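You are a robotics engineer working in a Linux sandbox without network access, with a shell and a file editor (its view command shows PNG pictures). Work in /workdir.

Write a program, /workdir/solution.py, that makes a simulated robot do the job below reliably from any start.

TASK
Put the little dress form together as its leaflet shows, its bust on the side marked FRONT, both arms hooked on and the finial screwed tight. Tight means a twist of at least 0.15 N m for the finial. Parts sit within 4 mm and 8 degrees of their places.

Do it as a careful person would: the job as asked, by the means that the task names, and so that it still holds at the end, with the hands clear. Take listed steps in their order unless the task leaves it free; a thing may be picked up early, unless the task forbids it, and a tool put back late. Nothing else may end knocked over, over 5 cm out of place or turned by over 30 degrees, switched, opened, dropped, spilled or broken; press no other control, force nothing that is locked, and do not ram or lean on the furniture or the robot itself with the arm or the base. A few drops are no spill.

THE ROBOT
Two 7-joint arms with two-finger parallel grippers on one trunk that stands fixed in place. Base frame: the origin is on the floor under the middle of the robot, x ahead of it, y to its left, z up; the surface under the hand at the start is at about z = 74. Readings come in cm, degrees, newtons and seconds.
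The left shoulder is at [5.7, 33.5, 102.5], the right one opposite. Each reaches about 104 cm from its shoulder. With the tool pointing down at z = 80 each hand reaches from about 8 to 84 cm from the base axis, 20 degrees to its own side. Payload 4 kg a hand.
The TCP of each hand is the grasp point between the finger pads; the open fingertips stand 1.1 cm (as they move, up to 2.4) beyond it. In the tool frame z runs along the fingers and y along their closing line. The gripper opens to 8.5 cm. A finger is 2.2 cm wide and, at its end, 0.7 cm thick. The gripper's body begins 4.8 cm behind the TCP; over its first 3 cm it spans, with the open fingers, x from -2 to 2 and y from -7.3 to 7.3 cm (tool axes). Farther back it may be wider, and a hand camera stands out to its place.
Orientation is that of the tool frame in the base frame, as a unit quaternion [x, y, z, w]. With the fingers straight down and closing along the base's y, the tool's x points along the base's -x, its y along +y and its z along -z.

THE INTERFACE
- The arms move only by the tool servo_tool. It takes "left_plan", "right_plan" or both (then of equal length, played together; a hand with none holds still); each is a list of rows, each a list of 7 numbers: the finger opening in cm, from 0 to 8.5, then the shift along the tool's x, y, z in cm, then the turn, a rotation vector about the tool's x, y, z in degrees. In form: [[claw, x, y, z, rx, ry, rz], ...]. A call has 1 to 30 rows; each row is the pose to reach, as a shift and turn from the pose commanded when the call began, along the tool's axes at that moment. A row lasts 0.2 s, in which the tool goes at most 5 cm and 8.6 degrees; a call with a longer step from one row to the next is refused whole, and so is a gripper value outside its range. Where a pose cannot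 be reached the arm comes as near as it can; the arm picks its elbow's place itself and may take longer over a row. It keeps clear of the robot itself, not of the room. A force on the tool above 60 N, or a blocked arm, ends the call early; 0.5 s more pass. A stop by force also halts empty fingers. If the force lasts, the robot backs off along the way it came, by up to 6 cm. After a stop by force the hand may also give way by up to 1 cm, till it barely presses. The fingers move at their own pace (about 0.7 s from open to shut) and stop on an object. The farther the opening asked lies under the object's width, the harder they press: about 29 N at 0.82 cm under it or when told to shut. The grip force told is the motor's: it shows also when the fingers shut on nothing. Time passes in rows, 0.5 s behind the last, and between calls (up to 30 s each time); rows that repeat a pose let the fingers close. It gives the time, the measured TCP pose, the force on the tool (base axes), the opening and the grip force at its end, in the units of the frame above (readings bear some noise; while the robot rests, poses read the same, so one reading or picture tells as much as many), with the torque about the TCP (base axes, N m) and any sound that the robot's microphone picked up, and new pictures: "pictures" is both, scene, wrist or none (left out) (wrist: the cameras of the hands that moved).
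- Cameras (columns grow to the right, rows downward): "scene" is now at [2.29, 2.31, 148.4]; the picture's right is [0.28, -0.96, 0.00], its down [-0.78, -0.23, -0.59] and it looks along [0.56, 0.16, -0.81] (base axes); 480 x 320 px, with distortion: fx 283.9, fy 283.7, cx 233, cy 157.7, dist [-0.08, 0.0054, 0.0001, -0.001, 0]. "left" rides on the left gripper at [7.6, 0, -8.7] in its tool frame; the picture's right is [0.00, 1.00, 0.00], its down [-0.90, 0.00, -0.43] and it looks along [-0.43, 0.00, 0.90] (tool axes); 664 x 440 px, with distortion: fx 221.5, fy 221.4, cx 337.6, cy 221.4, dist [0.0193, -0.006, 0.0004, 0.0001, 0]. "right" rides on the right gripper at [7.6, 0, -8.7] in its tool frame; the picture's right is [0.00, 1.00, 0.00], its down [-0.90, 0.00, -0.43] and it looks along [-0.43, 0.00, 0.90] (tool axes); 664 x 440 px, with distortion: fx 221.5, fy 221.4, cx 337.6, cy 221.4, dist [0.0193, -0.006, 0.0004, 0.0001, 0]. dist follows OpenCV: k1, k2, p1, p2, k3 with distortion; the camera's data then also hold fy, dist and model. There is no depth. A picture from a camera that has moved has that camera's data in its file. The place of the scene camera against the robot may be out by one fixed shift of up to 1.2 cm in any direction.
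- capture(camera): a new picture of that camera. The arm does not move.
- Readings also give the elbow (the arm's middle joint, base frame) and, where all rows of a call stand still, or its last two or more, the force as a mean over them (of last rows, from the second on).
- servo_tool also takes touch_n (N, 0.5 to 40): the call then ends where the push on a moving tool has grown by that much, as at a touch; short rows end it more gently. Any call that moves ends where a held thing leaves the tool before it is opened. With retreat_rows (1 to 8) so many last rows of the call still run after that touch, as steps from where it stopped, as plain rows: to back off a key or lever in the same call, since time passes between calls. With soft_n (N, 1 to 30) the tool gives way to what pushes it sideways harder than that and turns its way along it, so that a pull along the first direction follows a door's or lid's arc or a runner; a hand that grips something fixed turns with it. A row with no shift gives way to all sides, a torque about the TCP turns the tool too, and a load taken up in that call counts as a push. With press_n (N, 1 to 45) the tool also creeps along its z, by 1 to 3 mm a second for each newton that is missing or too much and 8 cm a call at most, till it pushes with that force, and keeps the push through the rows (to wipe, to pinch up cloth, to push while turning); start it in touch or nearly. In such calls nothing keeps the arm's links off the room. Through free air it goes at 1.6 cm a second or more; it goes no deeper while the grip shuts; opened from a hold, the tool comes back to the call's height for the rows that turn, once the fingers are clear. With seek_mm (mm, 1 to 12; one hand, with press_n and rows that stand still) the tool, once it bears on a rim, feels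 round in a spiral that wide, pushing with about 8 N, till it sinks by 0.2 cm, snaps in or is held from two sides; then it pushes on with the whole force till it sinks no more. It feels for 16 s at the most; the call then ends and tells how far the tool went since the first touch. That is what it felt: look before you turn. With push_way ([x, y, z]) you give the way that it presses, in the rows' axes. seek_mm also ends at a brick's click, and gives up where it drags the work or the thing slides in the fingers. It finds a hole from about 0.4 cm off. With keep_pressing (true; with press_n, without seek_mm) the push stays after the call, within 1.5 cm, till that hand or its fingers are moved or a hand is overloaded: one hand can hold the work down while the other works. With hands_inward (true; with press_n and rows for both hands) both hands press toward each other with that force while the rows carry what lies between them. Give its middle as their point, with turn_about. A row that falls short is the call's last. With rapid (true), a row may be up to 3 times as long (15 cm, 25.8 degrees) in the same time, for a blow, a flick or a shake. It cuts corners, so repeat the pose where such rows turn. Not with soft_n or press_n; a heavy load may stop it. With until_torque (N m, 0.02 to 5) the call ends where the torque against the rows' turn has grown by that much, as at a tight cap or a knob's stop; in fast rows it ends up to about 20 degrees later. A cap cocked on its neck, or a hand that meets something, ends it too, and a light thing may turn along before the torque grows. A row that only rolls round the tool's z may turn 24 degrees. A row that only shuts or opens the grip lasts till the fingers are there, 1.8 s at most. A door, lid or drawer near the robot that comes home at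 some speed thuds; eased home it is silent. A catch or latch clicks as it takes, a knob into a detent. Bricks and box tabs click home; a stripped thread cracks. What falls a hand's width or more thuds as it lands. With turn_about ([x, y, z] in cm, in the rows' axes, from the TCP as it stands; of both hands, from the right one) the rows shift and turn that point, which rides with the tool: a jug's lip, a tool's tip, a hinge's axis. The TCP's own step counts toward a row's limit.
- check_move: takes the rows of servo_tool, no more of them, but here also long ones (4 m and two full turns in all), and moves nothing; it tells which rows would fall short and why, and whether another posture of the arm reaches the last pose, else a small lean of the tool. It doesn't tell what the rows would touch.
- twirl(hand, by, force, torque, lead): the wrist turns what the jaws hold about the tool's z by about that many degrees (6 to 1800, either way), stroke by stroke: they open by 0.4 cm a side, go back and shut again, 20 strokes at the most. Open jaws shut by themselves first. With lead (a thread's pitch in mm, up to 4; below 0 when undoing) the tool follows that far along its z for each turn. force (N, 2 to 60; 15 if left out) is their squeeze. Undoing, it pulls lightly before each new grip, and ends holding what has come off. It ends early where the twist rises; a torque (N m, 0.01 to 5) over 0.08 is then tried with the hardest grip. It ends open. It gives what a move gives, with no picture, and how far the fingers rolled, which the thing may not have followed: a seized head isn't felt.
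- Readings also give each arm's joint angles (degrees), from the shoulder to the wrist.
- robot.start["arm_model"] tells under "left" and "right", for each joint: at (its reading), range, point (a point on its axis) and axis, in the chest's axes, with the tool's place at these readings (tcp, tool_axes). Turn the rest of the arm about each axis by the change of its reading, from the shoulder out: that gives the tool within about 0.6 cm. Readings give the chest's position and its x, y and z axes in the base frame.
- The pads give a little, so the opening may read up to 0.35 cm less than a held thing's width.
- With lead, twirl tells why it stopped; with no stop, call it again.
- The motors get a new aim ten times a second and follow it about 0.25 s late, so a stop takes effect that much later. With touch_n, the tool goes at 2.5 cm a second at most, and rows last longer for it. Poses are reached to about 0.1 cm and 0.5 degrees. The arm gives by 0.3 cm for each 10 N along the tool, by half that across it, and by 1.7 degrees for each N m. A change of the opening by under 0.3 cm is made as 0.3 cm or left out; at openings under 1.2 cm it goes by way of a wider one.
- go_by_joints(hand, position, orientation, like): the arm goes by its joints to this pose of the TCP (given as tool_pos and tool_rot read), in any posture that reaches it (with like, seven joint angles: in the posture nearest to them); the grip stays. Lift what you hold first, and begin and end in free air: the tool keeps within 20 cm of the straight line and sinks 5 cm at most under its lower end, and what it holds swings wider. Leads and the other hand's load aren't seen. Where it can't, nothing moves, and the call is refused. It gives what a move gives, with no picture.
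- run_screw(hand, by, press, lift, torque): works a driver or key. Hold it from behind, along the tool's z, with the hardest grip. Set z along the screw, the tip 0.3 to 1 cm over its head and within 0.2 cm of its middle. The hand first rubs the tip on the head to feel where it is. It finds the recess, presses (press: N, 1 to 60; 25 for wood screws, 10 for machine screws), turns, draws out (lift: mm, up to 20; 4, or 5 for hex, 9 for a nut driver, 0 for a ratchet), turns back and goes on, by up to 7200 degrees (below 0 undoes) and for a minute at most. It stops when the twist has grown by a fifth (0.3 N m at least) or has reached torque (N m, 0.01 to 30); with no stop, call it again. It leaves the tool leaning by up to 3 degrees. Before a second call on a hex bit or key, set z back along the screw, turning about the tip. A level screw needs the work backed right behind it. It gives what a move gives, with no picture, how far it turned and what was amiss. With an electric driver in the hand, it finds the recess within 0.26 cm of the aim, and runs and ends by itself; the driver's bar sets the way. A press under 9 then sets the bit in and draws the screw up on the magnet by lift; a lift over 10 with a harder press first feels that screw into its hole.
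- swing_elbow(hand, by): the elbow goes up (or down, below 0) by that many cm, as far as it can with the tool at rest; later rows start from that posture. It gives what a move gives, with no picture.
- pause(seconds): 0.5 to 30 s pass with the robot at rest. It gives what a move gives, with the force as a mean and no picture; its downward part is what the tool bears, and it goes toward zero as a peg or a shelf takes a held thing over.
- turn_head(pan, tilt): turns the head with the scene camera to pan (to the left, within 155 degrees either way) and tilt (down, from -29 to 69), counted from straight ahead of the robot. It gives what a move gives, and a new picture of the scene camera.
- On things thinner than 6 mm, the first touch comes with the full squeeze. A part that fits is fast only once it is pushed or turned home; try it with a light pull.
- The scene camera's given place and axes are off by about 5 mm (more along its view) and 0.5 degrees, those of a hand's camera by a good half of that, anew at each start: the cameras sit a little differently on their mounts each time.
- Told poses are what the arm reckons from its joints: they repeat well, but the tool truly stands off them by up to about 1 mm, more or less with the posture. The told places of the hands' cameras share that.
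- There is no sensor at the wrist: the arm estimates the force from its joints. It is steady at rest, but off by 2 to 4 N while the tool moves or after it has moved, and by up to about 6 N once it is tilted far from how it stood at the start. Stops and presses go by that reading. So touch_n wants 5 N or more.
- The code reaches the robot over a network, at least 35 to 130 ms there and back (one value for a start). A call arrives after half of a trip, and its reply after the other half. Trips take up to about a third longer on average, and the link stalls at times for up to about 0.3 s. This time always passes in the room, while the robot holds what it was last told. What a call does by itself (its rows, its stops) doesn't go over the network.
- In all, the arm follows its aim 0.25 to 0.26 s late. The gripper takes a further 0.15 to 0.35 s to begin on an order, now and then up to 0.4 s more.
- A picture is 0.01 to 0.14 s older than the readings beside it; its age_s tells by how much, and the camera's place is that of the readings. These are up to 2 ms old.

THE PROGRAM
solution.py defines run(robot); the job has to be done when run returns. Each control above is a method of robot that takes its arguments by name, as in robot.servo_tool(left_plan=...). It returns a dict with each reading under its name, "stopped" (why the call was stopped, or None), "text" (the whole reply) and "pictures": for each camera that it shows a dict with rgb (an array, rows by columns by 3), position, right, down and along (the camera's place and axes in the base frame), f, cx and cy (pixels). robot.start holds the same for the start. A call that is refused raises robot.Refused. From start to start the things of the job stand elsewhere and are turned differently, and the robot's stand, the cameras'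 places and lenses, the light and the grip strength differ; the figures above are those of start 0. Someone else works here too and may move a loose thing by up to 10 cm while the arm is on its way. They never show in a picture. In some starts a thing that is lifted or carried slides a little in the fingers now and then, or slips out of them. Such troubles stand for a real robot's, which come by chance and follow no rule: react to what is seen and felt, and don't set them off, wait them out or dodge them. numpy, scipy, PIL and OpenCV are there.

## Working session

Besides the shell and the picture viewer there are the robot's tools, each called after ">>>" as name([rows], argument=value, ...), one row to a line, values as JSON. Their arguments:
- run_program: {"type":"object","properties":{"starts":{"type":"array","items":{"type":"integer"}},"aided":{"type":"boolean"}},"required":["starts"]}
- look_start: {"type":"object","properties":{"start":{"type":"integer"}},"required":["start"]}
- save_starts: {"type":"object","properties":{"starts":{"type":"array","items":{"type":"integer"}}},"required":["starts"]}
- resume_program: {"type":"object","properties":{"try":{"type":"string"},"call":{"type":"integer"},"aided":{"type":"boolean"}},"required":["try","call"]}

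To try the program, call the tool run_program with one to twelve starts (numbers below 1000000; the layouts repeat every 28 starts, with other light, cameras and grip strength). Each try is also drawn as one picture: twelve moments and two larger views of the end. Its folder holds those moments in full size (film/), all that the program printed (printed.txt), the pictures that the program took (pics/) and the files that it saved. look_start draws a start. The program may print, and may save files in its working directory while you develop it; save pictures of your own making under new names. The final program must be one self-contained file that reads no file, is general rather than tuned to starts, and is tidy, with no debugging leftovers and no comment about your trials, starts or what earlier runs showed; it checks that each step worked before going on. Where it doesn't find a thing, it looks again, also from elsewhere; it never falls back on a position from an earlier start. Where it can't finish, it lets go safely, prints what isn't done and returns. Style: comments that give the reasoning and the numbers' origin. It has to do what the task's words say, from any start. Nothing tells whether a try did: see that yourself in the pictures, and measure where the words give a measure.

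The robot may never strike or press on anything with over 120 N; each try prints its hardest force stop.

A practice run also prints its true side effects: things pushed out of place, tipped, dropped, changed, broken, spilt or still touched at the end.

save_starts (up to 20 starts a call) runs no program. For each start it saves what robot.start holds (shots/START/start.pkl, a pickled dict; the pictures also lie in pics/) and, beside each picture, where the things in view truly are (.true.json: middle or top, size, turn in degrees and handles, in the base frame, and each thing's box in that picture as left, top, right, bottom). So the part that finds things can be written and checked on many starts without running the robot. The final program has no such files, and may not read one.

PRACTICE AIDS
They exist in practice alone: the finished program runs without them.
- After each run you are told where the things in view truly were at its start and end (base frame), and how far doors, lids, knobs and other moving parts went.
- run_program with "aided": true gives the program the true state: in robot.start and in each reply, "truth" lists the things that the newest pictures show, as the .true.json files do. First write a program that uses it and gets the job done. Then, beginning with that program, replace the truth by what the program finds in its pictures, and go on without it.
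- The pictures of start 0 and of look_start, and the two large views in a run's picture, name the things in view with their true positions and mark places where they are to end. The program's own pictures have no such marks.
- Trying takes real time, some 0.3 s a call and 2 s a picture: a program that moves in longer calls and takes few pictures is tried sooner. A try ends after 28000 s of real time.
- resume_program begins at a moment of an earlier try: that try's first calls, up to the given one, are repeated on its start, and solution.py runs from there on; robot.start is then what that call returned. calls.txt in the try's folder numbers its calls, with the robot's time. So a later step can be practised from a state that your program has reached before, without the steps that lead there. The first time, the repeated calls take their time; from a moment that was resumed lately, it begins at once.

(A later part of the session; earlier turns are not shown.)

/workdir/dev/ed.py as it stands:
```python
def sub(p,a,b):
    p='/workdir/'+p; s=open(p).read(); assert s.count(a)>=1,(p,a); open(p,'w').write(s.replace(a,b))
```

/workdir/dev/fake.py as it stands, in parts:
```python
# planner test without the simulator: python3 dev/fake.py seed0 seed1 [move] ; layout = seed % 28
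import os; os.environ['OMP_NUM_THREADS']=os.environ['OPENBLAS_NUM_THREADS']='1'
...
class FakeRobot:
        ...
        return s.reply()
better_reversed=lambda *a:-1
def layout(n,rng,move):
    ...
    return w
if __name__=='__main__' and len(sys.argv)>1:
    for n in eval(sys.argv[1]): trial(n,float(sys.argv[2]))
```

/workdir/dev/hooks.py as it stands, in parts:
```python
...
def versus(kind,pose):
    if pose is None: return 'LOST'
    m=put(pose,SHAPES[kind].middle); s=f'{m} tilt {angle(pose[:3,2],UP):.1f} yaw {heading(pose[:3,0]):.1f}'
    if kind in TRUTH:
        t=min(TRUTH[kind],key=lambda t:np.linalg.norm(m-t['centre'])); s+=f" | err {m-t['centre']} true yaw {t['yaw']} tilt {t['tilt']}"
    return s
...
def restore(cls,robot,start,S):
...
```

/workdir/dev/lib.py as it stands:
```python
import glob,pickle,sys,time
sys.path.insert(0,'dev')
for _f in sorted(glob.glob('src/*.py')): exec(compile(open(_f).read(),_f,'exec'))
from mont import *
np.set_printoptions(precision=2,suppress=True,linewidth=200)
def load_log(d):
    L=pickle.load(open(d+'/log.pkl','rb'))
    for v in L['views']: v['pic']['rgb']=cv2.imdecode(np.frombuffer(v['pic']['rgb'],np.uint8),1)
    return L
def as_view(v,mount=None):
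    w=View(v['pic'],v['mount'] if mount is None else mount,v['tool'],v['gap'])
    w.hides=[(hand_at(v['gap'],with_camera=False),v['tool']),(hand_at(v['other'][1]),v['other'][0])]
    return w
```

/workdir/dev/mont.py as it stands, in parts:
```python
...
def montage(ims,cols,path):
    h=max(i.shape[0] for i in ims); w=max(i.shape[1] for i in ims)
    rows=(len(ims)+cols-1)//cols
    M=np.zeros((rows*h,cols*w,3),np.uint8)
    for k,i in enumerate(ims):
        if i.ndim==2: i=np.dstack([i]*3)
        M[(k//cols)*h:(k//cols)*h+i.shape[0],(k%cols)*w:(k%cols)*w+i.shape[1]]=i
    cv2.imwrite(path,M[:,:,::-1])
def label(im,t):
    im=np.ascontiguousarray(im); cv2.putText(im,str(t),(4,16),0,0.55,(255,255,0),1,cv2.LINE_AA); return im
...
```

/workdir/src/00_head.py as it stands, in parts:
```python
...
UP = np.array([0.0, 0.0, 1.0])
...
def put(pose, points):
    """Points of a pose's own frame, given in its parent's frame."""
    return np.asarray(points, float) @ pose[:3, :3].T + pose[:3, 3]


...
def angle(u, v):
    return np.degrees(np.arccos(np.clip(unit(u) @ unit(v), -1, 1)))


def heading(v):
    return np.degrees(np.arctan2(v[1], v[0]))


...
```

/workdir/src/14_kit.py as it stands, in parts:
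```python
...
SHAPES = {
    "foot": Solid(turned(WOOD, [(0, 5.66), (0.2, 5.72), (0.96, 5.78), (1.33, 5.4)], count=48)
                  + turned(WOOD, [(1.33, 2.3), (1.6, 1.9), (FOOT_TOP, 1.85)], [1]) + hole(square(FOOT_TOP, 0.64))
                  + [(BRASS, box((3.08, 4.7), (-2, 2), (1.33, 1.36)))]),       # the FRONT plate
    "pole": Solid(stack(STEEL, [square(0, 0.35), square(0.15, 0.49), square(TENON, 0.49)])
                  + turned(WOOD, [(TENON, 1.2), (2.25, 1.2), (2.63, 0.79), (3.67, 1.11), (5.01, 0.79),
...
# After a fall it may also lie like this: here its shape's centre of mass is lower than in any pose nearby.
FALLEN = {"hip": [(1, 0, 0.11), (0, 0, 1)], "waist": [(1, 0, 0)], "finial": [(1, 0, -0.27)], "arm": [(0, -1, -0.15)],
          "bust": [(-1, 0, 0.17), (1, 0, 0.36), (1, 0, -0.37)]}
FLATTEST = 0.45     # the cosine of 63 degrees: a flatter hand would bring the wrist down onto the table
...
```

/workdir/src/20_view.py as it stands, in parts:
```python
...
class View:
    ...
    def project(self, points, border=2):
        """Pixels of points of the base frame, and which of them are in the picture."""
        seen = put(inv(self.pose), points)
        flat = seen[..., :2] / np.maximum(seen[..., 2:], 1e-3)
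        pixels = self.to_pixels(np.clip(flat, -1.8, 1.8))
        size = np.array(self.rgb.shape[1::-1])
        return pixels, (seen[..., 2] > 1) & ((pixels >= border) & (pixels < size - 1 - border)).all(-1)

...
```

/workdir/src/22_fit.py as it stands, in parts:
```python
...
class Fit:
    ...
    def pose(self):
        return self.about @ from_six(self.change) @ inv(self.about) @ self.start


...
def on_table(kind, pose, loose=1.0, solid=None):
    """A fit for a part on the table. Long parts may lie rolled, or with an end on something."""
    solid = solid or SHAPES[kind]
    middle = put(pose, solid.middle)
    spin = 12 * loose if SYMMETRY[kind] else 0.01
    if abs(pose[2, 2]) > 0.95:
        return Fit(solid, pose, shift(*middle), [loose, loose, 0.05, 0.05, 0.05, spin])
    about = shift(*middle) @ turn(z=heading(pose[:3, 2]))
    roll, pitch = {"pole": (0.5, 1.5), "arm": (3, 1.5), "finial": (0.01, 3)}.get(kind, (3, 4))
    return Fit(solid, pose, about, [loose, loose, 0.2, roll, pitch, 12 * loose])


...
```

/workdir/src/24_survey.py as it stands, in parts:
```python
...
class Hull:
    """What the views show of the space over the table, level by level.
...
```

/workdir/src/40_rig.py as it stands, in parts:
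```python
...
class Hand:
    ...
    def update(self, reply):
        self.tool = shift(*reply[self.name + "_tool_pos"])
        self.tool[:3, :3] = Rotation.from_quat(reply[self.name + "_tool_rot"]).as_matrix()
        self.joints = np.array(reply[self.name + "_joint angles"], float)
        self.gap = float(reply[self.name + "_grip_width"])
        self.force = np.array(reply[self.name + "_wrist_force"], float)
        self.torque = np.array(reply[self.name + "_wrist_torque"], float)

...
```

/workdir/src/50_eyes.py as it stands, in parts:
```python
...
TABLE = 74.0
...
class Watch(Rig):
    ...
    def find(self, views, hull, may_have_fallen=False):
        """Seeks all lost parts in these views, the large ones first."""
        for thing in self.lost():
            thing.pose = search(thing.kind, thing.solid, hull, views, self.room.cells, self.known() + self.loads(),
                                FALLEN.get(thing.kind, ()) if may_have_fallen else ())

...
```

```bash
cd /workdir; for r in 19 22; do echo == $r; grep -n "" runs/026_start$r/printed.txt | sed -n '/TOPPLED finial/,$p' | grep -v "go_to\|park\|form foot\|== state" | cut -c1-200 | head -36; done; echo; grep -h "load finial" runs/025*/printed.txt | awk '{print $5}' | tr '\n' ' '; echo;  grep -h "in hand finial" runs/025*/printed.txt | awk '{print $6}' | tr '\n' ' '; echo;  grep -h "recheck finial" runs/025*/printed.txt | awk '{print $5}' | tr '\n' ' '
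```

```text
== 19
236:TOPPLED finial (1, 0, -0.27) at [44.   -7.   75.25]
238:[376 t=811 cpu=158] find_lost
249:   FOUND finial [32.41 -7.64 75.45] tilt 0.0 yaw 0.0 | err [ 0.31 -0.14  0.15] true yaw -109.0 tilt 137 [-0. -0. -1.]
250:[410 t=868 cpu=172] pick finial left G(w2.45 c0.0 True)
252:  [416|v92] recheck finial: sup 0.65/40 ch [-0.04  0.2  -0.   -0.   -0.   -0.  ] [32.37 -7.44 75.45] tilt 0.0 yaw -0.0 | err [0.27 0.06 0.15] true yaw -109.0 tilt 137
253:  [422|v93] in hand finial: sup 0.59/51 ch [ 0.03 -0.01  0.35 -0.05  2.62  0.02] [32.37 -7.41 80.88] tilt 2.6 yaw 0.0 | err [ 0.27 -0.01  0.48] true yaw -110.0 tilt 136
255:[422 t=900 cpu=173] insert left Seat(pole 150)
259:  [431|v95] in hand finial: sup 0.57/69 ch [ 0.1   0.   -0.19  0.04  2.78 -0.  ] [ 63.54   0.   101.71] tilt 2.6 yaw -29.3 | err [ 0.14 -0.1   0.21] true yaw -138.0 tilt 133
260:  [431|v95] host pole: sup 0.73/8 ch [ 0.02 -0.01 -0.    0.04  0.07  0.  ] [63.53  0.01 86.37] tilt 0.1 yaw -179.5 | err [ 0.03  0.01 -0.03] true yaw 1.0 tilt 0
261:  [431|v95] load finial: sup 0.53/69 ch [ 0.12  0.01 -0.22  0.05  2.92 -0.  ] [ 63.53   0.01 101.68] tilt 2.8 yaw -29.3 | err [ 0.13 -0.09  0.18] true yaw -138.0 tilt 133
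262:  [431] miss finial: [-0.07  0.05 -1.56] [1.56 2.7 ]
264:  [434|v97] in hand finial: sup 0.59/67 ch [-0.01 -0.02  0.02 -0.09  0.53 -0.  ] [ 63.59   0.02 100.11] tilt 0.9 yaw -29.3 | err [ 0.19 -0.08  0.21] true yaw -137.0 tilt 131
265:  [434|v97] host pole: sup 0.64/8 ch [ 0.   -0.   -0.    0.01  0.01  0.  ] [63.52  0.03 86.36] tilt 0.1 yaw -179.4 | err [ 0.02  0.03 -0.04] true yaw 1.0 tilt 0
266:  [434|v97] load finial: sup 0.58/66 ch [-0.   -0.02  0.   -0.08  0.6  -0.  ] [ 63.59   0.02 100.09] tilt 1.0 yaw -29.3 | err [ 0.19 -0.08  0.19] true yaw -137.0 tilt 131
267:  [434] miss finial: [-0.1   0.04  0.02] [0.11 0.94]
269:  [437|v99] in hand finial: sup 0.53/69 ch [ 0.01 -0.    0.   -0.04  0.4  -0.  ] [ 63.48   0.02 100.17] tilt 0.4 yaw -29.9 | err [ 0.18 -0.08  0.17] true yaw -137.0 tilt 130
270:  [437|v99] host pole: sup 0.73/8 ch [ 0.   -0.   -0.    0.    0.01  0.  ] [63.51  0.02 86.36] tilt 0.1 yaw -179.4 | err [ 0.01  0.02 -0.04] true yaw 1.0 tilt 0
271:  [437|v99] load finial: sup 0.54/65 ch [ 0.02  0.   -0.01 -0.03  0.47  0.  ] [ 63.48   0.02 100.16] tilt 0.4 yaw -29.9 | err [ 0.18 -0.08  0.16] true yaw -137.0 tilt 130
272:  [437] miss finial: [ 0.01  0.02 -0.05] [0.06 0.54]
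274:  [441|v101] in hand finial: sup 0.52/84 ch [-0.02 -0.03  0.06 -0.11 -0.06 -0.  ] [63.71  0.04 99.56] tilt 0.6 yaw -79.4 | err [ 0.11 -0.16  0.26] true yaw 173.0 tilt 131
275:  [441|v101] host pole: sup 0.36/8 ch [-0.    0.   -0.   -0.01 -0.02 -0.  ] [63.6  -0.02 86.35] tilt 0.1 yaw -179.8 | err [-0.   -0.02 -0.05] true yaw 0.0 tilt 0
276:  [441|v101] load finial: sup 0.57/84 ch [ 0.   -0.03  0.01 -0.13  0.07 -0.  ] [63.7   0.06 99.52] tilt 0.8 yaw -79.4 | err [ 0.1  -0.14  0.22] true yaw 173.0 tilt 131
277:  [441] lowered finial: 0.27 [ 0.1 -1.4  9.9]
279:  [445|v103] in hand finial: sup 0.59/70 ch [ 0.01  0.   -0.05 -0.1  -0.24 -0.  ] [ 63.52   0.08 100.19] tilt 0.4 yaw -29.7 | err [ 0.12 -0.12  0.19] true yaw -138.0 tilt 131
280:  [445|v103] host pole: sup 0.64/8 ch [ 0.   -0.   -0.    0.01  0.01 -0.  ] [63.51  0.02 86.35] tilt 0.1 yaw -179.8 | err [ 0.01  0.02 -0.05] true yaw 0.0 tilt 0
281:  [445|v103] load finial: sup 0.58/70 ch [ 0.02  0.   -0.07 -0.11 -0.2  -0.  ] [ 63.51   0.08 100.17] tilt 0.5 yaw -29.7 | err [ 0.11 -0.12  0.17] true yaw -138.0 tilt 131
282:  [445] miss finial: [-0.02 -0.04 -0.07] [0.08 0.41]
284:  [449|v105] in hand finial: sup 0.57/78 ch [ 0.27  0.02 -0.35  0.05  2.35 -0.  ] [63.58  0.35 99.09] tilt 2.6 yaw -79.7 | err [-0.02  0.15 -0.21] true yaw 171.0 tilt 134
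285:  [449|v105] host pole: sup 0.50/3 ch [ 0.01 -0.   -0.    0.01  0.02 -0.  ] [63.51  0.07 86.36] tilt 0.1 yaw 178.6 | err [ 0.01  0.07 -0.04] true yaw -1.0 tilt 0
286:  [449|v105] load finial: sup 0.60/77 ch [ 0.27  0.02 -0.35  0.03  2.44 -0.  ] [63.58  0.35 99.09] tilt 2.7 yaw -79.7 | err [-0.02  0.15 -0.21] true yaw 171.0 tilt 134
287:  [449] lowered finial: -0.17 [ 0.2 -0.2  9.2]
288:  [450] TEXT heard: thud
290:  [454|v107] host finial: sup 0.00/83 ch [-0.    0.    0.01 -0.   -0.    0.  ] [63.48  0.03 99.26] tilt 0.1 yaw -29.8 | err [ 13.48 -30.47  24.06] true yaw 83.0 tilt 87
291:Trouble: the finial is not seen on the form.
293:[454 t=956 cpu=187] find_lost
304:   FOUND finial [49.98 30.51 75.24] tilt 75.1 yaw 179.6 | err [-0.02  0.01  0.04] true yaw 83.0 tilt 87 [ 0.97  0.   -0.26]
== 22
233:TOPPLED finial (1, 0, -0.27) at [ 44.   -14.    75.25]
235:[357 t=784 cpu=167] find_lost
246:   FOUND finial [ 43.59 -21.29  75.24] tilt 74.8 yaw 83.0 | err [-0.21 -0.09 -0.06] true yaw -117.0 tilt 137 [ 0.97 -0.   -0.26]
247:[390 t=843 cpu=180] pick finial right G(w2.45 c0.6 True)
249:  [395|v93] recheck finial: sup 0.89/51 ch [-0.01 -0.14 -0.03  0.   -0.04 -0.02] [ 43.72 -21.32  75.21] tilt 74.8 yaw 82.9 | err [-0.08 -0.12 -0.09] true yaw -117.0 tilt 137
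250:  [401|v94] in hand finial: sup 0.55/52 ch [ 0.01  0.12 -0.02  0.25 -0.2  -0.2 ] [ 43.76 -21.32  80.47] tilt 75.3 yaw 81.3 | err [-0.04 -0.02 -0.13] true yaw -120.0 tilt 136
252:[401 t=871 cpu=181] insert right Seat(pole -150)
256:  [410|v96] in hand finial: sup 0.53/98 ch [-0.01  0.03 -0.01  0.12 -0.05 -0.03] [ 63.6 -10.  101.9] tilt 0.1 yaw 30.1 | err [ 0.   0.1 -0.1] true yaw 64.0 tilt 60
257:  [410|v96] host pole: sup 0.62/10 ch [ 0.    0.    0.   -0.02  0.02  0.  ] [ 63.5  -10.01  86.39] tilt 0.2 yaw 179.9 | err [ 0.   -0.01 -0.01] true yaw 0.0 tilt 0
258:  [410|v96] load finial: sup 0.48/97 ch [-0.03  0.02  0.02  0.08  0.1  -0.02] [ 63.62  -9.98 101.93] tilt 0.1 yaw 30.1 | err [ 0.02  0.12 -0.07] true yaw 64.0 tilt 60
259:  [410] miss finial: [-0.09 -0.05 -1.8 ] [1.8  0.37]
261:  [413|v98] in hand finial: sup 0.54/90 ch [ 0.04  0.05  0.03  0.12  0.04 -0.04] [ 63.52 -10.19 100.13] tilt 0.2 yaw 29.8 | err [ 0.02  0.01 -0.07] true yaw 64.0 tilt 61
262:  [413|v98] host pole: sup 0.69/10 ch [-0.02  0.    0.   -0.01 -0.07  0.  ] [ 63.54 -10.04  86.39] tilt 0.3 yaw 179.8 | err [ 0.04 -0.04 -0.01] true yaw 0.0 tilt 0
263:  [413|v98] load finial: sup 0.51/90 ch [ 0.03  0.05  0.04  0.12  0.04 -0.04] [ 63.53 -10.19 100.15] tilt 0.2 yaw 29.8 | err [ 0.03  0.01 -0.05] true yaw 64.0 tilt 61
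264:  [413] miss finial: [ 0.07  0.13 -0.01] [0.15 0.17]
266:  [416|v100] in hand finial: sup 0.52/89 ch [ 0.01  0.02 -0.03  0.03 -0.51 -0.02] [ 63.58 -10.09 100.14] tilt 0.8 yaw 29.8 | err [-0.02  0.01 -0.06] true yaw 64.0 tilt 61
267:  [416|v100] host pole: sup 0.77/10 ch [-0.02  0.    0.   -0.01 -0.06  0.  ] [ 63.55 -10.03  86.4 ] tilt 0.3 yaw 179.9 | err [ 0.05 -0.03 -0.  ] true yaw 0.0 tilt 0
268:  [416|v100] load finial: sup 0.46/91 ch [-0.    0.02  0.02  0.06 -0.2  -0.02] [ 63.59 -10.08 100.19] tilt 0.4 yaw 29.8 | err [-0.01  0.02 -0.01] true yaw 64.0 tilt 61
269:  [416] miss finial: [ 0.03  0.02 -0.05] [0.06 0.32]
271:  [420|v102] in hand finial: sup 0.54/67 ch [-0.1  -0.01  0.21  0.01 -5.64  0.01] [63.72 -9.97 99.35] tilt 5.6 yaw -19.7 | err [ 0.02 -0.07  0.15] true yaw 14.0 tilt 60
272:  [420|v102] host pole: sup 0.29/4 ch [ 0.01  0.   -0.   -0.    0.05  0.  ] [63.77 -9.86 86.39] tilt 0.3 yaw 179.9 | err [ 0.07  0.04 -0.01] true yaw 0.0 tilt 1
273:  [420|v102] load finial: sup 0.49/68 ch [-0.09 -0.01  0.28  0.03 -3.37  0.01] [63.74 -9.98 99.44] tilt 3.4 yaw -19.7 | err [ 0.04 -0.08  0.24] true yaw 14.0 tilt 60
274:  [420] lowered finial: 0.16 [0.5 0.8 2.3]
276:  [424|v104] in hand finial: sup 0.52/91 ch [ 0.   -0.05 -0.29 -0.03 -3.42  0.03] [ 63.59  -9.93 100.18] tilt 7.1 yaw 30.2 | err [ 0.09  0.07 -0.12] true yaw 64.0 tilt 61
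277:  [424|v104] host pole: sup 0.38/10 ch [ 0.    0.01  0.   -0.02  0.01  0.  ] [ 63.5  -10.06  86.4 ] tilt 0.3 yaw 179.9 | err [ 0.   -0.06 -0.  ] true yaw 0.0 tilt 0
278:  [424|v104] load finial: sup 0.50/91 ch [-0.01 -0.05 -0.3  -0.03 -1.33  0.04] [ 63.62  -9.93 100.19] tilt 5.0 yaw 30.1 | err [ 0.12  0.07 -0.11] true yaw 64.0 tilt 61
279:  [424] miss finial: [ 0.06 -0.13 -0.05] [0.15 4.86]
281:  [427|v106] in hand finial: sup 0.49/90 ch [ 0.05  0.01 -0.   -0.02 -0.37 -0.01] [ 63.47 -10.12 100.07] tilt 0.7 yaw 29.6 | err [-0.03  0.08 -0.13] true yaw 59.0 tilt 56
282:  [427|v106] host pole: sup 0.69/10 ch [-0.01 -0.   -0.    0.   -0.05 -0.  ] [ 63.49 -10.05  86.4 ] tilt 0.3 yaw 179.9 | err [-0.01 -0.05 -0.  ] true yaw 0.0 tilt 0
283:  [427|v106] load finial: sup 0.47/89 ch [ 0.05  0.03  0.01  0.02 -0.36 -0.02] [ 63.47 -10.14 100.09] tilt 0.7 yaw 29.6 | err [-0.03  0.06 -0.11] true yaw 59.0 tilt 56
284:  [427] miss finial: [0.1  0.06 0.06] [0.13 0.51]
286:  [430|v108] in hand finial: sup 0.53/93 ch [-0.06 -0.04 -0.   -0.07 -0.2   0.04] [ 63.63 -10.12 100.17] tilt 0.5 yaw 30.2 | err [ 0.03  0.08 -0.13] true yaw 59.0 tilt 55
287:  [430|v108] host pole: sup 0.69/10 ch [-0.01  0.    0.   -0.01 -0.04 -0.  ] [ 63.53 -10.08  86.4 ] tilt 0.3 yaw 179.8 | err [ 0.03 -0.08  0.  ] true yaw 0.0 tilt 0
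288:  [430|v108] load finial: sup 0.55/94 ch [-0.09 -0.04  0.   -0.06 -0.24  0.04] [ 63.66 -10.11 100.18] tilt 0.5 yaw 30.2 | err [ 0.06  0.09 -0.12] true yaw 59.0 tilt 55
289:  [430] miss finial: [-0.06 -0.01 -0.03] [0.07 0.45]
291:  [434|v110] in hand finial: sup 0.53/65 ch [ 0.15 -0.06 -0.62 -0.08  2.54  0.06] [63.52 -9.84 98.47] tilt 2.4 yaw -19.8 | err [ 0.02  0.16 -0.63] true yaw 9.0 tilt 55

0.88/70 0.83/67 0.79/79 0.88/78 0.85/78 0.82/82 0.82/73 0.84/70 0.83/78 0.73/64 0.79/63 0.75/68 0.76/64 0.74/62 0.72/68 0.84/79 0.83/73 0.80/83 0.75/68 0.75/65 0.69/77 0.81/74 0.81/70 0.77/78 0.85/76 0.84/72 0.82/70 0.79/79 
0.77/49 0.88/70 0.83/67 0.79/79 0.83/50 0.85/78 0.86/76 0.81/82 0.83/44 0.84/71 0.86/70 0.83/79 0.81/45 0.69/64 0.71/62 0.70/68 0.77/45 0.70/64 0.71/62 0.68/68 0.76/55 0.83/79 0.83/73 0.80/84 0.75/49 0.75/68 0.81/64 0.71/79 0.83/45 0.81/72 0.84/72 0.74/78 0.83/45 0.85/75 0.84/72 0.82/71 0.73/82 
0.74/39 0.00/40 0.93/40 0.71/38 0.00/0 0.00/0 0.93/39 0.93/39 0.80/41 0.00/0 0.38/13 0.86/40 0.00/0 0.74/40 0.00/0 0.00/0 0.80/38 
```

```bash
cd /workdir; cat > dev/crop.py <<'E'
"""crop.py kind RUN:view ... : zoomed crops around the true place of a thing"""
exec(open('dev/lib.py').read())
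kind=sys.argv[1]; ims=[]; Ls={}
for a in sys.argv[2:]:
    run_,ids=a.split(':'); L=Ls.setdefault(run_,None) or load_log(glob.glob('runs/'+run_)[0]); Ls[run_]=L
    for i in map(int,ids.split(',')):
        v=L['views'][i]; w=as_view(v); t=v['truth'][kind][0]; c=np.array(t['centre'])
        px=w.project(c[None])[0][0]; r=int(1.6*SHAPES[kind].radius/np.linalg.norm(c-w.pose[:3,3])*221)+4
        im=cv2.getRectSubPix(w.rgb.astype(np.uint8),(2*r,2*r),tuple(map(float,px))); im=cv2.resize(im,(300,300),interpolation=cv2.INTER_CUBIC)
        if v['tool'][2,0]>0: im=im[::-1,::-1]
        ims.append(label(np.ascontiguousarray(im),f"{run_[-2:]}:{i} t{t['tilt']} r{r}"))
montage(ims,6,'pics/see.png')
E
python3 dev/crop.py finial 026_start19:84,85,87,88,91,92,93,94,95,116,117 026_start22:85,88,89,92,93,94,95,96
```

```text
(no output)
```

View /workdir/pics/see.png

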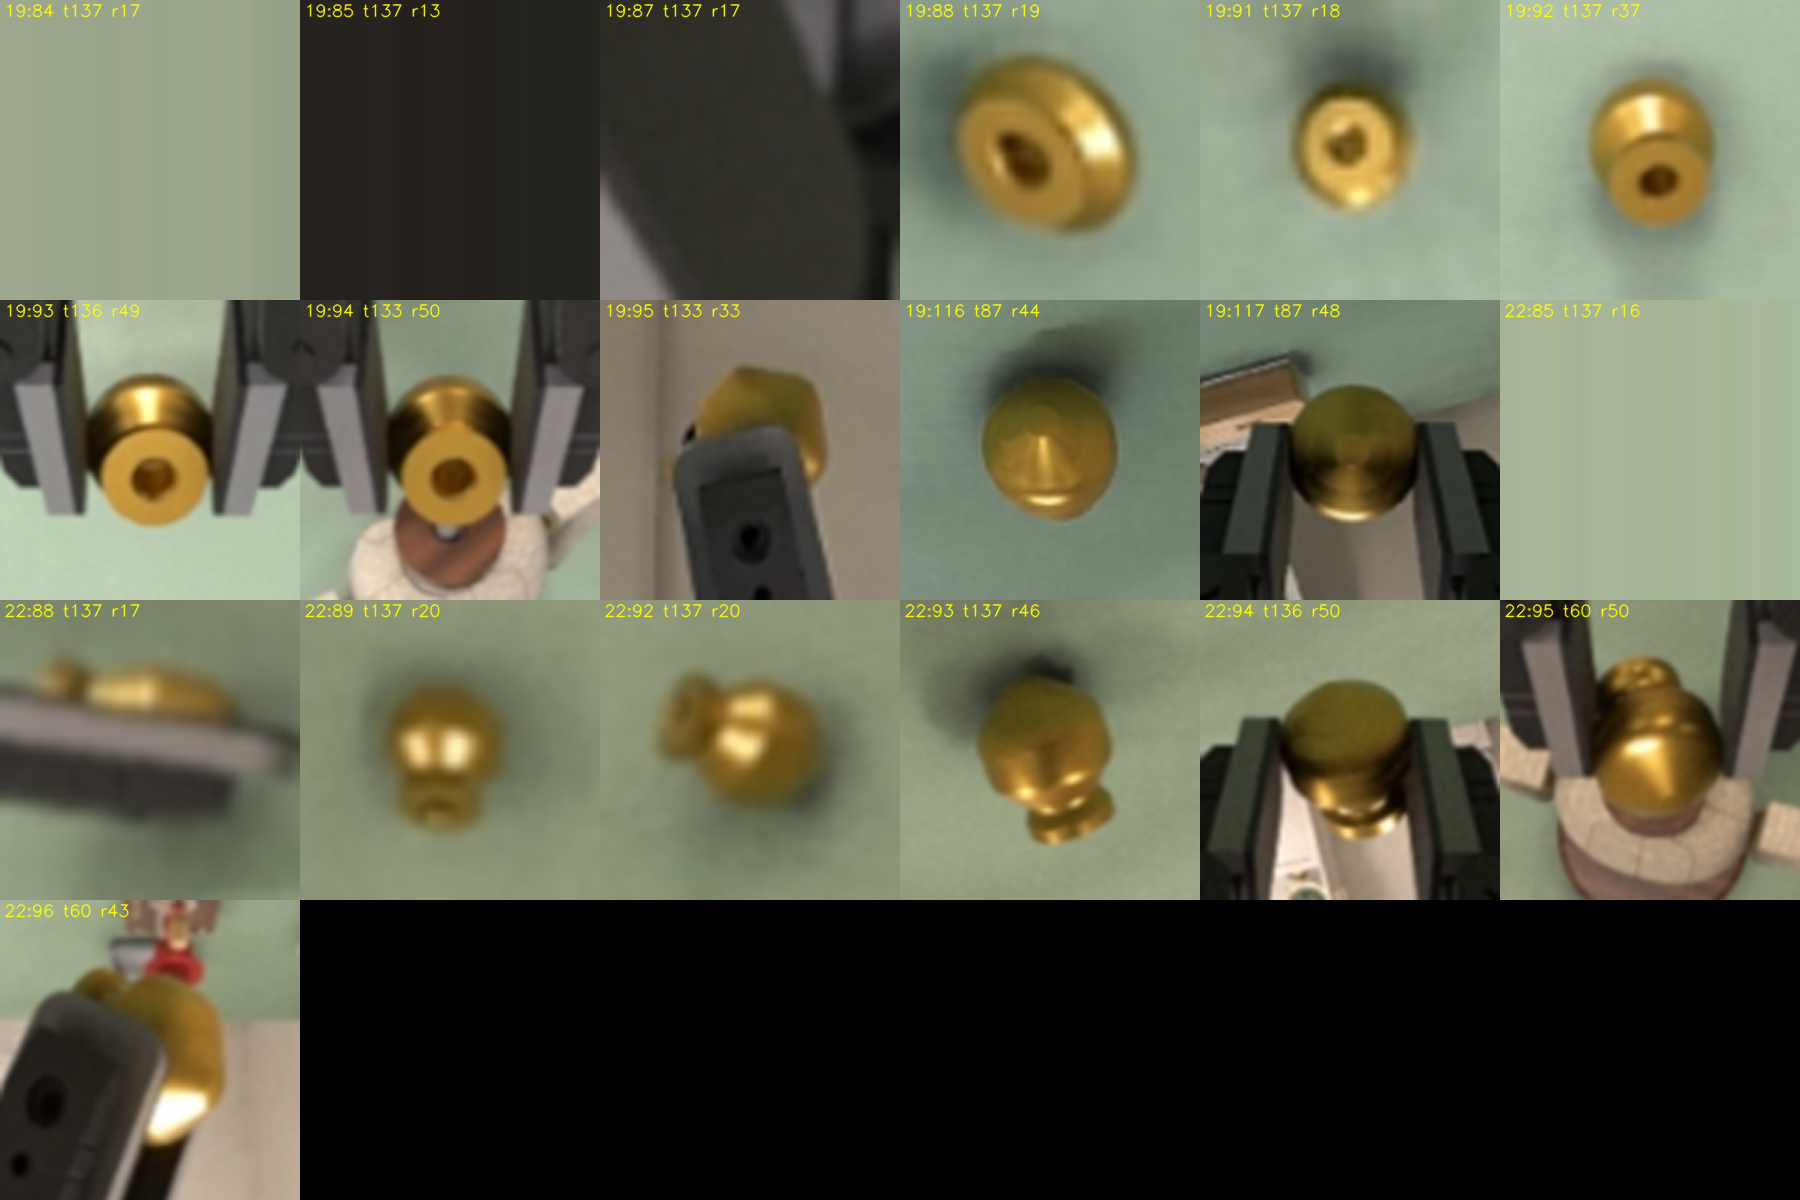

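```bash
cd /workdir; grep -n "FOUND finial\|FOUND pole" runs/026*/printed.txt | cut -c1-200 | grep -v "026_start17" ; cat > dev/research.py <<'E'
"""research.py name RUN:call ... : the search again on the 8 views before that call"""
exec(open('dev/fake.py').read().split("if __name__")[0].replace("better_reversed=lambda *a:-1",""))
name=sys.argv[1]; kind=name.split()[0]
_adj=adjust; FITS=[]
def adjust(fits,*a,**k):
    _adj(fits,*a,**k); FITS.extend(fits)
for a in sys.argv[2:]:
    run_,c=a.split(':'); L=load_log('runs/'+run_); c=int(c); st=max(k for k in L['states'] if k<c-5) if c>40 else min(L['states'])
    S=L['states'][st]; w=restore(Fitter,FakeRobot(L['start']),L['start'],S)
    vs=[v for v in L['views'] if (st if c>40 else -1)<v['call']<=c and not v['loads']]; views=[as_view(v,S['hands'][v['hand']]['mount']) for v in vs]; TRUTH.update(vs[-1]['truth'])
    w.things[name].pose=None; FITS.clear(); t=time.process_time()
    tall = [(t.solid, t.pose) for t in w.things.values() if t.fitted and t.pose is not None]
    w.find(views,Hull(views,TABLE,tall if c>40 else []),c>40)
    p=w.things[name].pose
    print(a,len(views),'views',f'{time.process_time()-t:.0f}s ->',versus(kind,p),'' if p is None else (f'axis {heading(p[:3,2])-90:.0f}',-p[2,:3]))
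    for f in sorted([f for f in FITS if f.solid is SHAPES[kind]],key=lambda f:-f.support)[:5]: print(f'     {f.support:.2f}/{f.seen} tilt {angle(f.pose[:3,2],UP):.0f} axis {heading(f.pose[:3,2])-90:.0f} down {-f.pose[2,:3]} at {put(f.pose,f.solid.middle)}')
E
grep -h -A1 "FOUND finial" runs/026*/printed.txt | grep -v FOUND | cut -c1-60
```

```text
runs/026_start11/printed.txt:259:   FOUND finial [ 41.61 -23.99  75.21] tilt 74.6 yaw 62.0 | err [0.11 0.01 0.01] true yaw 142.0 tilt 74 [ 0.96  0.   -0.27]
runs/026_start13/printed.txt:323:   FOUND finial [ 39.41 -15.46  75.26] tilt 74.7 yaw -40.3 | err [-0.09  0.04  0.06] true yaw 19.0 tilt 75 [ 0.96 -0.   -0.26]
runs/026_start14/printed.txt:45:   FOUND pole [77.18 -6.53 75.4 ] tilt 94.7 yaw 117.0 | err [-0.02  0.07  0.1 ] true yaw -63.0 tilt 95 [1.   0.   0.08]
runs/026_start15/printed.txt:322:   FOUND finial [ 38.47 -28.18  75.2 ] tilt 75.0 yaw 62.9 | err [-0.03 -0.18  0.  ] true yaw 157.0 tilt 87 [ 0.97 -0.   -0.26]
runs/026_start19/printed.txt:249:   FOUND finial [32.41 -7.64 75.45] tilt 0.0 yaw 0.0 | err [ 0.31 -0.14  0.15] true yaw -109.0 tilt 137 [-0. -0. -1.]
runs/026_start19/printed.txt:304:   FOUND finial [49.98 30.51 75.24] tilt 75.1 yaw 179.6 | err [-0.02  0.01  0.04] true yaw 83.0 tilt 87 [ 0.97  0.   -0.26]
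runs/026_start21/printed.txt:39:   FOUND pole [64.73 26.67 75.32] tilt 94.9 yaw -20.5 | err [ 0.03 -0.03  0.02] true yaw -110.0 tilt 95 [1.   0.   0.09]
runs/026_start21/printed.txt:297:   FOUND finial [ 34.17 -21.82  75.24] tilt 75.0 yaw -84.8 | err [0.07 0.08 0.04] true yaw 175.0 tilt 75 [ 0.97  0.   -0.26]
runs/026_start22/printed.txt:246:   FOUND finial [ 43.59 -21.29  75.24] tilt 74.8 yaw 83.0 | err [-0.21 -0.09 -0.06] true yaw -117.0 tilt 137 [ 0.97 -0.   -0.26]
runs/026_start22/printed.txt:312:   FOUND finial [ 60.33 -50.39  75.25] tilt 74.9 yaw 96.6 | err [ 43.53 -68.49  74.05] true yaw 104.0 tilt 76 [ 0.97 -0.   -0.26]
[448 t=956 cpu=239] pick finial right G(w2.45 c0.6 True)
--
[585 t=1300 cpu=327] pick finial right G(w2.45 c0.6 True)
--
[570 t=1234 cpu=284] pick finial left G(w2.45 c0.6 True)
--
[1042 t=2395 cpu=654] pick finial right G(w2.45 c0.6 True)
--
[410 t=868 cpu=172] pick finial left G(w2.45 c0.0 True)
--
[488 t=1014 cpu=199] pick finial right G(w2.45 c0.6 True)
--
[495 t=1088 cpu=259] pick finial right G(w2.45 c0.6 True)
--
[390 t=843 cpu=180] pick finial right G(w2.45 c0.6 True)
--
Trouble: no way is found to take the finial.
```

```bash
cd /workdir; cp -r src /tmp/src_bak2; python3 - <<'E'
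exec(open('dev/ed.py').read())
sub('src/14_kit.py','''FALLEN = {"hip": [(1, 0, 0.11), (0, 0, 1)], "waist": [(1, 0, 0)], "finial": [(1, 0, -0.27)], "arm": [(0, -1, -0.15)],
          "bust": [(-1, 0, 0.17), (1, 0, 0.36), (1, 0, -0.37)]}''','''FALLEN = {"hip": [(1, 0, 0.11), (0, 0, 1)], "waist": [(1, 0, 0)], "arm": [(0, -1, -0.15)],
          "bust": [(-1, 0, 0.17), (1, 0, 0.36), (1, 0, -0.37)], "finial": [(1, 0, -0.17), (1, 0, 0.4), (1, 0, 1.07)]}''')
sub('src/22_fit.py','"finial": (0.01, 3)','"finial": (0.01, 6)')
E
python3 dev/research.py finial 026_start11:448 026_start13:585 026_start15:1042 026_start19:410 026_start19:488 026_start21:495 026_start22:390 2>&1 | tail -60; grep -n "" runs/026_start22/printed.txt | sed -n 298,314p | cut -c1-100
```

```text
026_start11:448 8 views 25s -> [ 41.64 -23.95  75.21] tilt 78.9 yaw 62.1 | err [0.14 0.05 0.01] true yaw 142.0 tilt 74 ('axis -28', array([ 0.98,  0.  , -0.19]))
     0.75/62 tilt 79 axis -28 down [ 0.98  0.   -0.19] at [ 41.64 -23.95  75.21]
     0.66/64 tilt 112 axis -8 down [0.93 0.   0.38] at [ 41.59 -24.09  75.29]
     0.63/67 tilt 137 axis -189 down [0.68 0.   0.73] at [ 41.65 -24.05  75.3 ]
     0.62/66 tilt 137 axis -5 down [0.68 0.   0.73] at [ 41.63 -24.02  75.35]
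     0.62/62 tilt 137 axis 40 down [0.68 0.   0.74] at [ 41.65 -24.09  75.33]
026_start13:585 8 views 20s -> [ 39.42 -15.43  75.28] tilt 80.5 yaw -58.0 | err [-0.08  0.07  0.08] true yaw 19.0 tilt 75 ('axis -148', array([ 0.99, -0.  , -0.17]))
     0.70/78 tilt 80 axis -148 down [ 0.99 -0.   -0.17] at [ 39.42 -15.43  75.28]
     0.67/75 tilt 112 axis -152 down [ 0.93 -0.    0.37] at [ 39.44 -15.42  75.34]
     0.64/72 tilt 137 axis -173 down [0.69 0.   0.73] at [ 39.41 -15.42  75.38]
     0.61/72 tilt 80 axis -89 down [ 0.99 -0.   -0.17] at [ 39.37 -15.54  75.29]
     0.60/74 tilt 137 axis 44 down [0.69 0.   0.73] at [ 39.48 -15.1   75.34]
Traceback (most recent call last):
  File "/workdir/dev/research.py", line 10, in <module>
    vs=[v for v in L['views'] if (st if c>40 else -1)<v['call']<=c and not v['loads']]; views=[as_view(v,S['hands'][v['hand']]['mount']) for v in vs]; TRUTH.update(vs[-1]['truth'])
                                                                                                                                                                    ~~^^^^
IndexError: list index out of range
298:  [439|v112] host finial: sup 0.00/96 ch [-0. -0.  0.  0. -0. -0.] [ 64.09 -10.01  99.3 ] tilt 0
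299:Trouble: the finial is not seen on the form.
300:== state 439: finial
301:[439 t=936 cpu=203] find_lost
302:[440 t=937 cpu=203] go_to left <[ 50.  20. 102.] head 90 tilt 0 cam down>
303:[445 t=946 cpu=204] go_to left <[ 67.  27. 100.] head 0 tilt 25 cam up>
304:[448 t=953 cpu=204] go_to left <[ 66.  14. 102.] head 0 tilt 30 cam up>
305:[451 t=956 cpu=204] go_to left <[ 52.  16. 100.] head 180 tilt 0 cam down>
306:[454 t=960 cpu=204] park left
307:[456 t=963 cpu=204] go_to right <[ 50. -20. 102.] head -90 tilt 0 cam down>
308:[460 t=973 cpu=205] go_to right <[ 67. -27. 100.] head 0 tilt 25 cam up>
309:[463 t=980 cpu=205] go_to right <[ 66.  -6. 104.] head 0 tilt 30 cam up>
310:[466 t=984 cpu=205] go_to right <[52. -8. 96.] head -180 tilt 0 cam down>
311:[470 t=989 cpu=205] park right
312:   FOUND finial [ 60.33 -50.39  75.25] tilt 74.9 yaw 96.6 | err [ 43.53 -68.49  74.05] true yaw 
313:Trouble: no way is found to take the finial.
314:== state 472: finial
```

```bash
cd /workdir; grep -n "" runs/026_start14/printed.txt | sed -n 11,135p | grep -v "go_to\|park\|form foot\|== state\|miss\|host\|in hand" | cut -c1-200 | head -60
```

```text
11:foot [63.45 -9.95 75.37] tilt 0.0 yaw -179.9 | err [-0.05  0.05  0.07] true yaw -90.0 tilt 0
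12:bust [ 55.55 -39.18  77.97] tilt 0.0 yaw -113.8 | err [ 0.05  0.02 -0.03] true yaw -24.0 tilt 0
13:hip [ 51.46 -12.84  76.36] tilt 0.0 yaw 0.4 | err [-0.04  0.06  0.06] true yaw -90.0 tilt 0
14:waist [53.21  6.77 75.42] tilt 0.0 yaw 20.6 | err [ 0.01 -0.03  0.12] true yaw -70.0 tilt 0
15:pole [70.69  3.35 75.79] tilt 90.9 yaw 52.1 | err [-0.11  0.05  0.09] true yaw -40.0 tilt 91
16:arm 1 [ 64.87 -21.44  74.87] tilt 87.8 yaw -140.0 | err [-0.03  0.06  0.17] true yaw -121.0 tilt 88
17:arm 2 [ 48.11 -27.89  74.85] tilt 88.0 yaw -144.0 | err [0.01 0.01 0.15] true yaw -128.0 tilt 88
18:finial [ 70.44 -28.3   75.44] tilt 0.0 yaw 0.0 | err [0.04 0.1  0.04] true yaw 171.0 tilt 0
19:cap [72.72 -2.85 74.55] tilt 0.0 yaw 0.0 | err [-0.08  0.05  0.05] true yaw -167.0 tilt 0
20:{'left': array([0.05, 0.2 , 0.01, 0.18, 0.24, 0.24]), 'right': array([ 0.32,  0.08,  0.05,  0.21,  0.24, -0.  ])} back [ 83.  83.  83. 100. 100.  83.  83.  83.  83. 100. 100. 100. 100.  78.  78.] l
22:[31 t=54 cpu=101] pick pole right G(w1.0 c0.0 True)
24:  [36|v10] recheck waist: sup 0.00/0 ch [0. 0. 0. 0. 0. 0.] [53.21  6.77 75.42] tilt 0.0 yaw 20.6 | err [ 0.01 -0.03  0.12] true yaw -70.0 tilt 0
25:  [36|v10] recheck pole: sup 0.93/191 ch [ 0.02 -0.02  0.04 -0.01 -0.22  0.04] [70.66  3.35 75.84] tilt 90.7 yaw 53.8 | err [-0.14  0.05  0.14] true yaw -40.0 tilt 91
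26:  [36|v10] recheck cap: sup 0.40/50 ch [ 0.01 -0.03  0.    0.    0.   -0.  ] [72.73 -2.88 74.55] tilt 0.0 yaw 0.0 | err [-0.07  0.02  0.05] true yaw -167.0 tilt 0
29:[42 t=106 cpu=102] insert right Seat(foot 180)
31:  [46] go_by_joints stopped: stopped (right hand): the held thing left the tool; the commanded pose is now the measured one {'left': array([-0.5,  1. ,  1.5]), 'right': array([-0.9,  0.1,  4.6])}
32:Trouble: the pole has slipped out of the right hand.
34:[46 t=117 cpu=103] find_lost
45:   FOUND pole [77.18 -6.53 75.4 ] tilt 94.7 yaw 117.0 | err [-0.02  0.07  0.1 ] true yaw -63.0 tilt 95 [1.   0.   0.08]
46:[75 t=165 cpu=139] pick pole left G(w1.0 c1.3 False)
49:  [80|v20] recheck pole: sup 0.83/179 ch [-0.16 -0.07  0.09 -0.   -0.03 -0.1 ] [77.05 -6.42 75.48] tilt 94.7 yaw 117.0 | err [-0.15  0.18  0.18] true yaw -63.0 tilt 95
50:  [80|v20] recheck cap: sup 0.00/47 ch [ 0.  0.  0. -0.  0. -0.] [72.72 -2.84 74.55] tilt 0.0 yaw 0.0 | err [-8.38 -5.04  0.05] true yaw -156.0 tilt 0
51:Trouble: the cap is no longer where it lay.
53:[80 t=202 cpu=140] find_lost
64:   FOUND cap LOST 
65:[111 t=252 cpu=152] pick pole left G(w1.0 c1.3 False)
68:  [116|v29] recheck pole: sup 0.83/190 ch [-0.12 -0.    0.12  0.   -0.15  0.04] [76.99 -6.32 75.6 ] tilt 94.5 yaw 117.0 | err [-0.21  0.28  0.3 ] true yaw -63.0 tilt 95
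71:[122 t=278 cpu=153] find_lost
77:   FOUND cap LOST 
78:[137 t=303 cpu=160] put_down left <[49.8 24.  76.3] head -120 tilt 85 cam down>
80:  [142] servo_tool stopped: stopped in row 7 (left hand): the force on the tool changed by as much as was asked; the commanded pose now lies on the row's line, as far along as the tool got {'left':
81:  [146|v35] recheck pole: sup 0.77/194 ch [-0.02 -0.02  0.08  0.   -0.26 -0.05] [43.98 14.02 75.75] tilt 94.4 yaw 60.8 | err [0.18 0.32 0.45] true yaw -120.0 tilt 95
83:[146 t=326 cpu=160] find_lost
94:   FOUND cap [81.04  2.2  74.51] tilt 0.0 yaw -0.0 | err [-0.06  0.    0.01] true yaw -156.0 tilt 0 [-0. -0. -1.]
95:[176 t=376 cpu=166] pick pole left G(w1.0 c0.0 True)
97:  [182|v44] recheck pole: sup 0.67/184 ch [ 0.15 -0.08 -0.01  0.   -0.12 -0.04] [43.83 13.93 75.75] tilt 94.3 yaw 60.7 | err [0.03 0.23 0.45] true yaw -120.0 tilt 95
100:[188 t=403 cpu=167] insert left Seat(foot 90)
106:  [198|v47] load pole: sup 0.80/262 ch [ 0.35  0.   -0.02  0.14 -1.27 -0.01] [ 63.44 -10.3   90.75] tilt 1.6 yaw -89.8 | err [-0.06 -0.1   0.05] true yaw 90.0 tilt 2
107:Trouble: the pole has shifted in the fingers.
109:[198 t=423 cpu=171] insert left Seat(foot 90)
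115:  [204|v49] load pole: sup 0.87/242 ch [ 0.09 -0.    0.01  0.04  0.38 -0.02] [ 63.34 -10.2   90.76] tilt 0.5 yaw -89.8 | err [-0.06 -0.1   0.06] true yaw 90.0 tilt 0
120:  [207|v51] load pole: sup 0.81/264 ch [-0.01  0.    0.01  0.06  0.16  0.04] [ 63.53 -10.08  89.01] tilt 0.6 yaw -89.8 | err [-0.07 -0.08  0.01] true yaw 90.0 tilt 0
125:  [210|v53] load pole: sup 0.77/266 ch [-0.04 -0.   -0.02 -0.08 -0.37  0.05] [ 63.5  -10.16  89.  ] tilt 0.5 yaw -90.3 | err [-0.1  -0.06  0.1 ] true yaw 90.0 tilt 1
130:  [213|v55] load pole: sup 0.76/265 ch [-0.01 -0.    0.02  0.03  0.05  0.03] [ 63.62 -10.1   88.97] tilt 0.9 yaw -90.2 | err [-0.08 -0.1   0.07] true yaw 90.0 tilt 1
132:  [216] lowered pole: 0.02 [-1.1 -0.6 12.9]
135:[221 t=456 cpu=176] pick hip left G(w7.9 c4.0 False)
```

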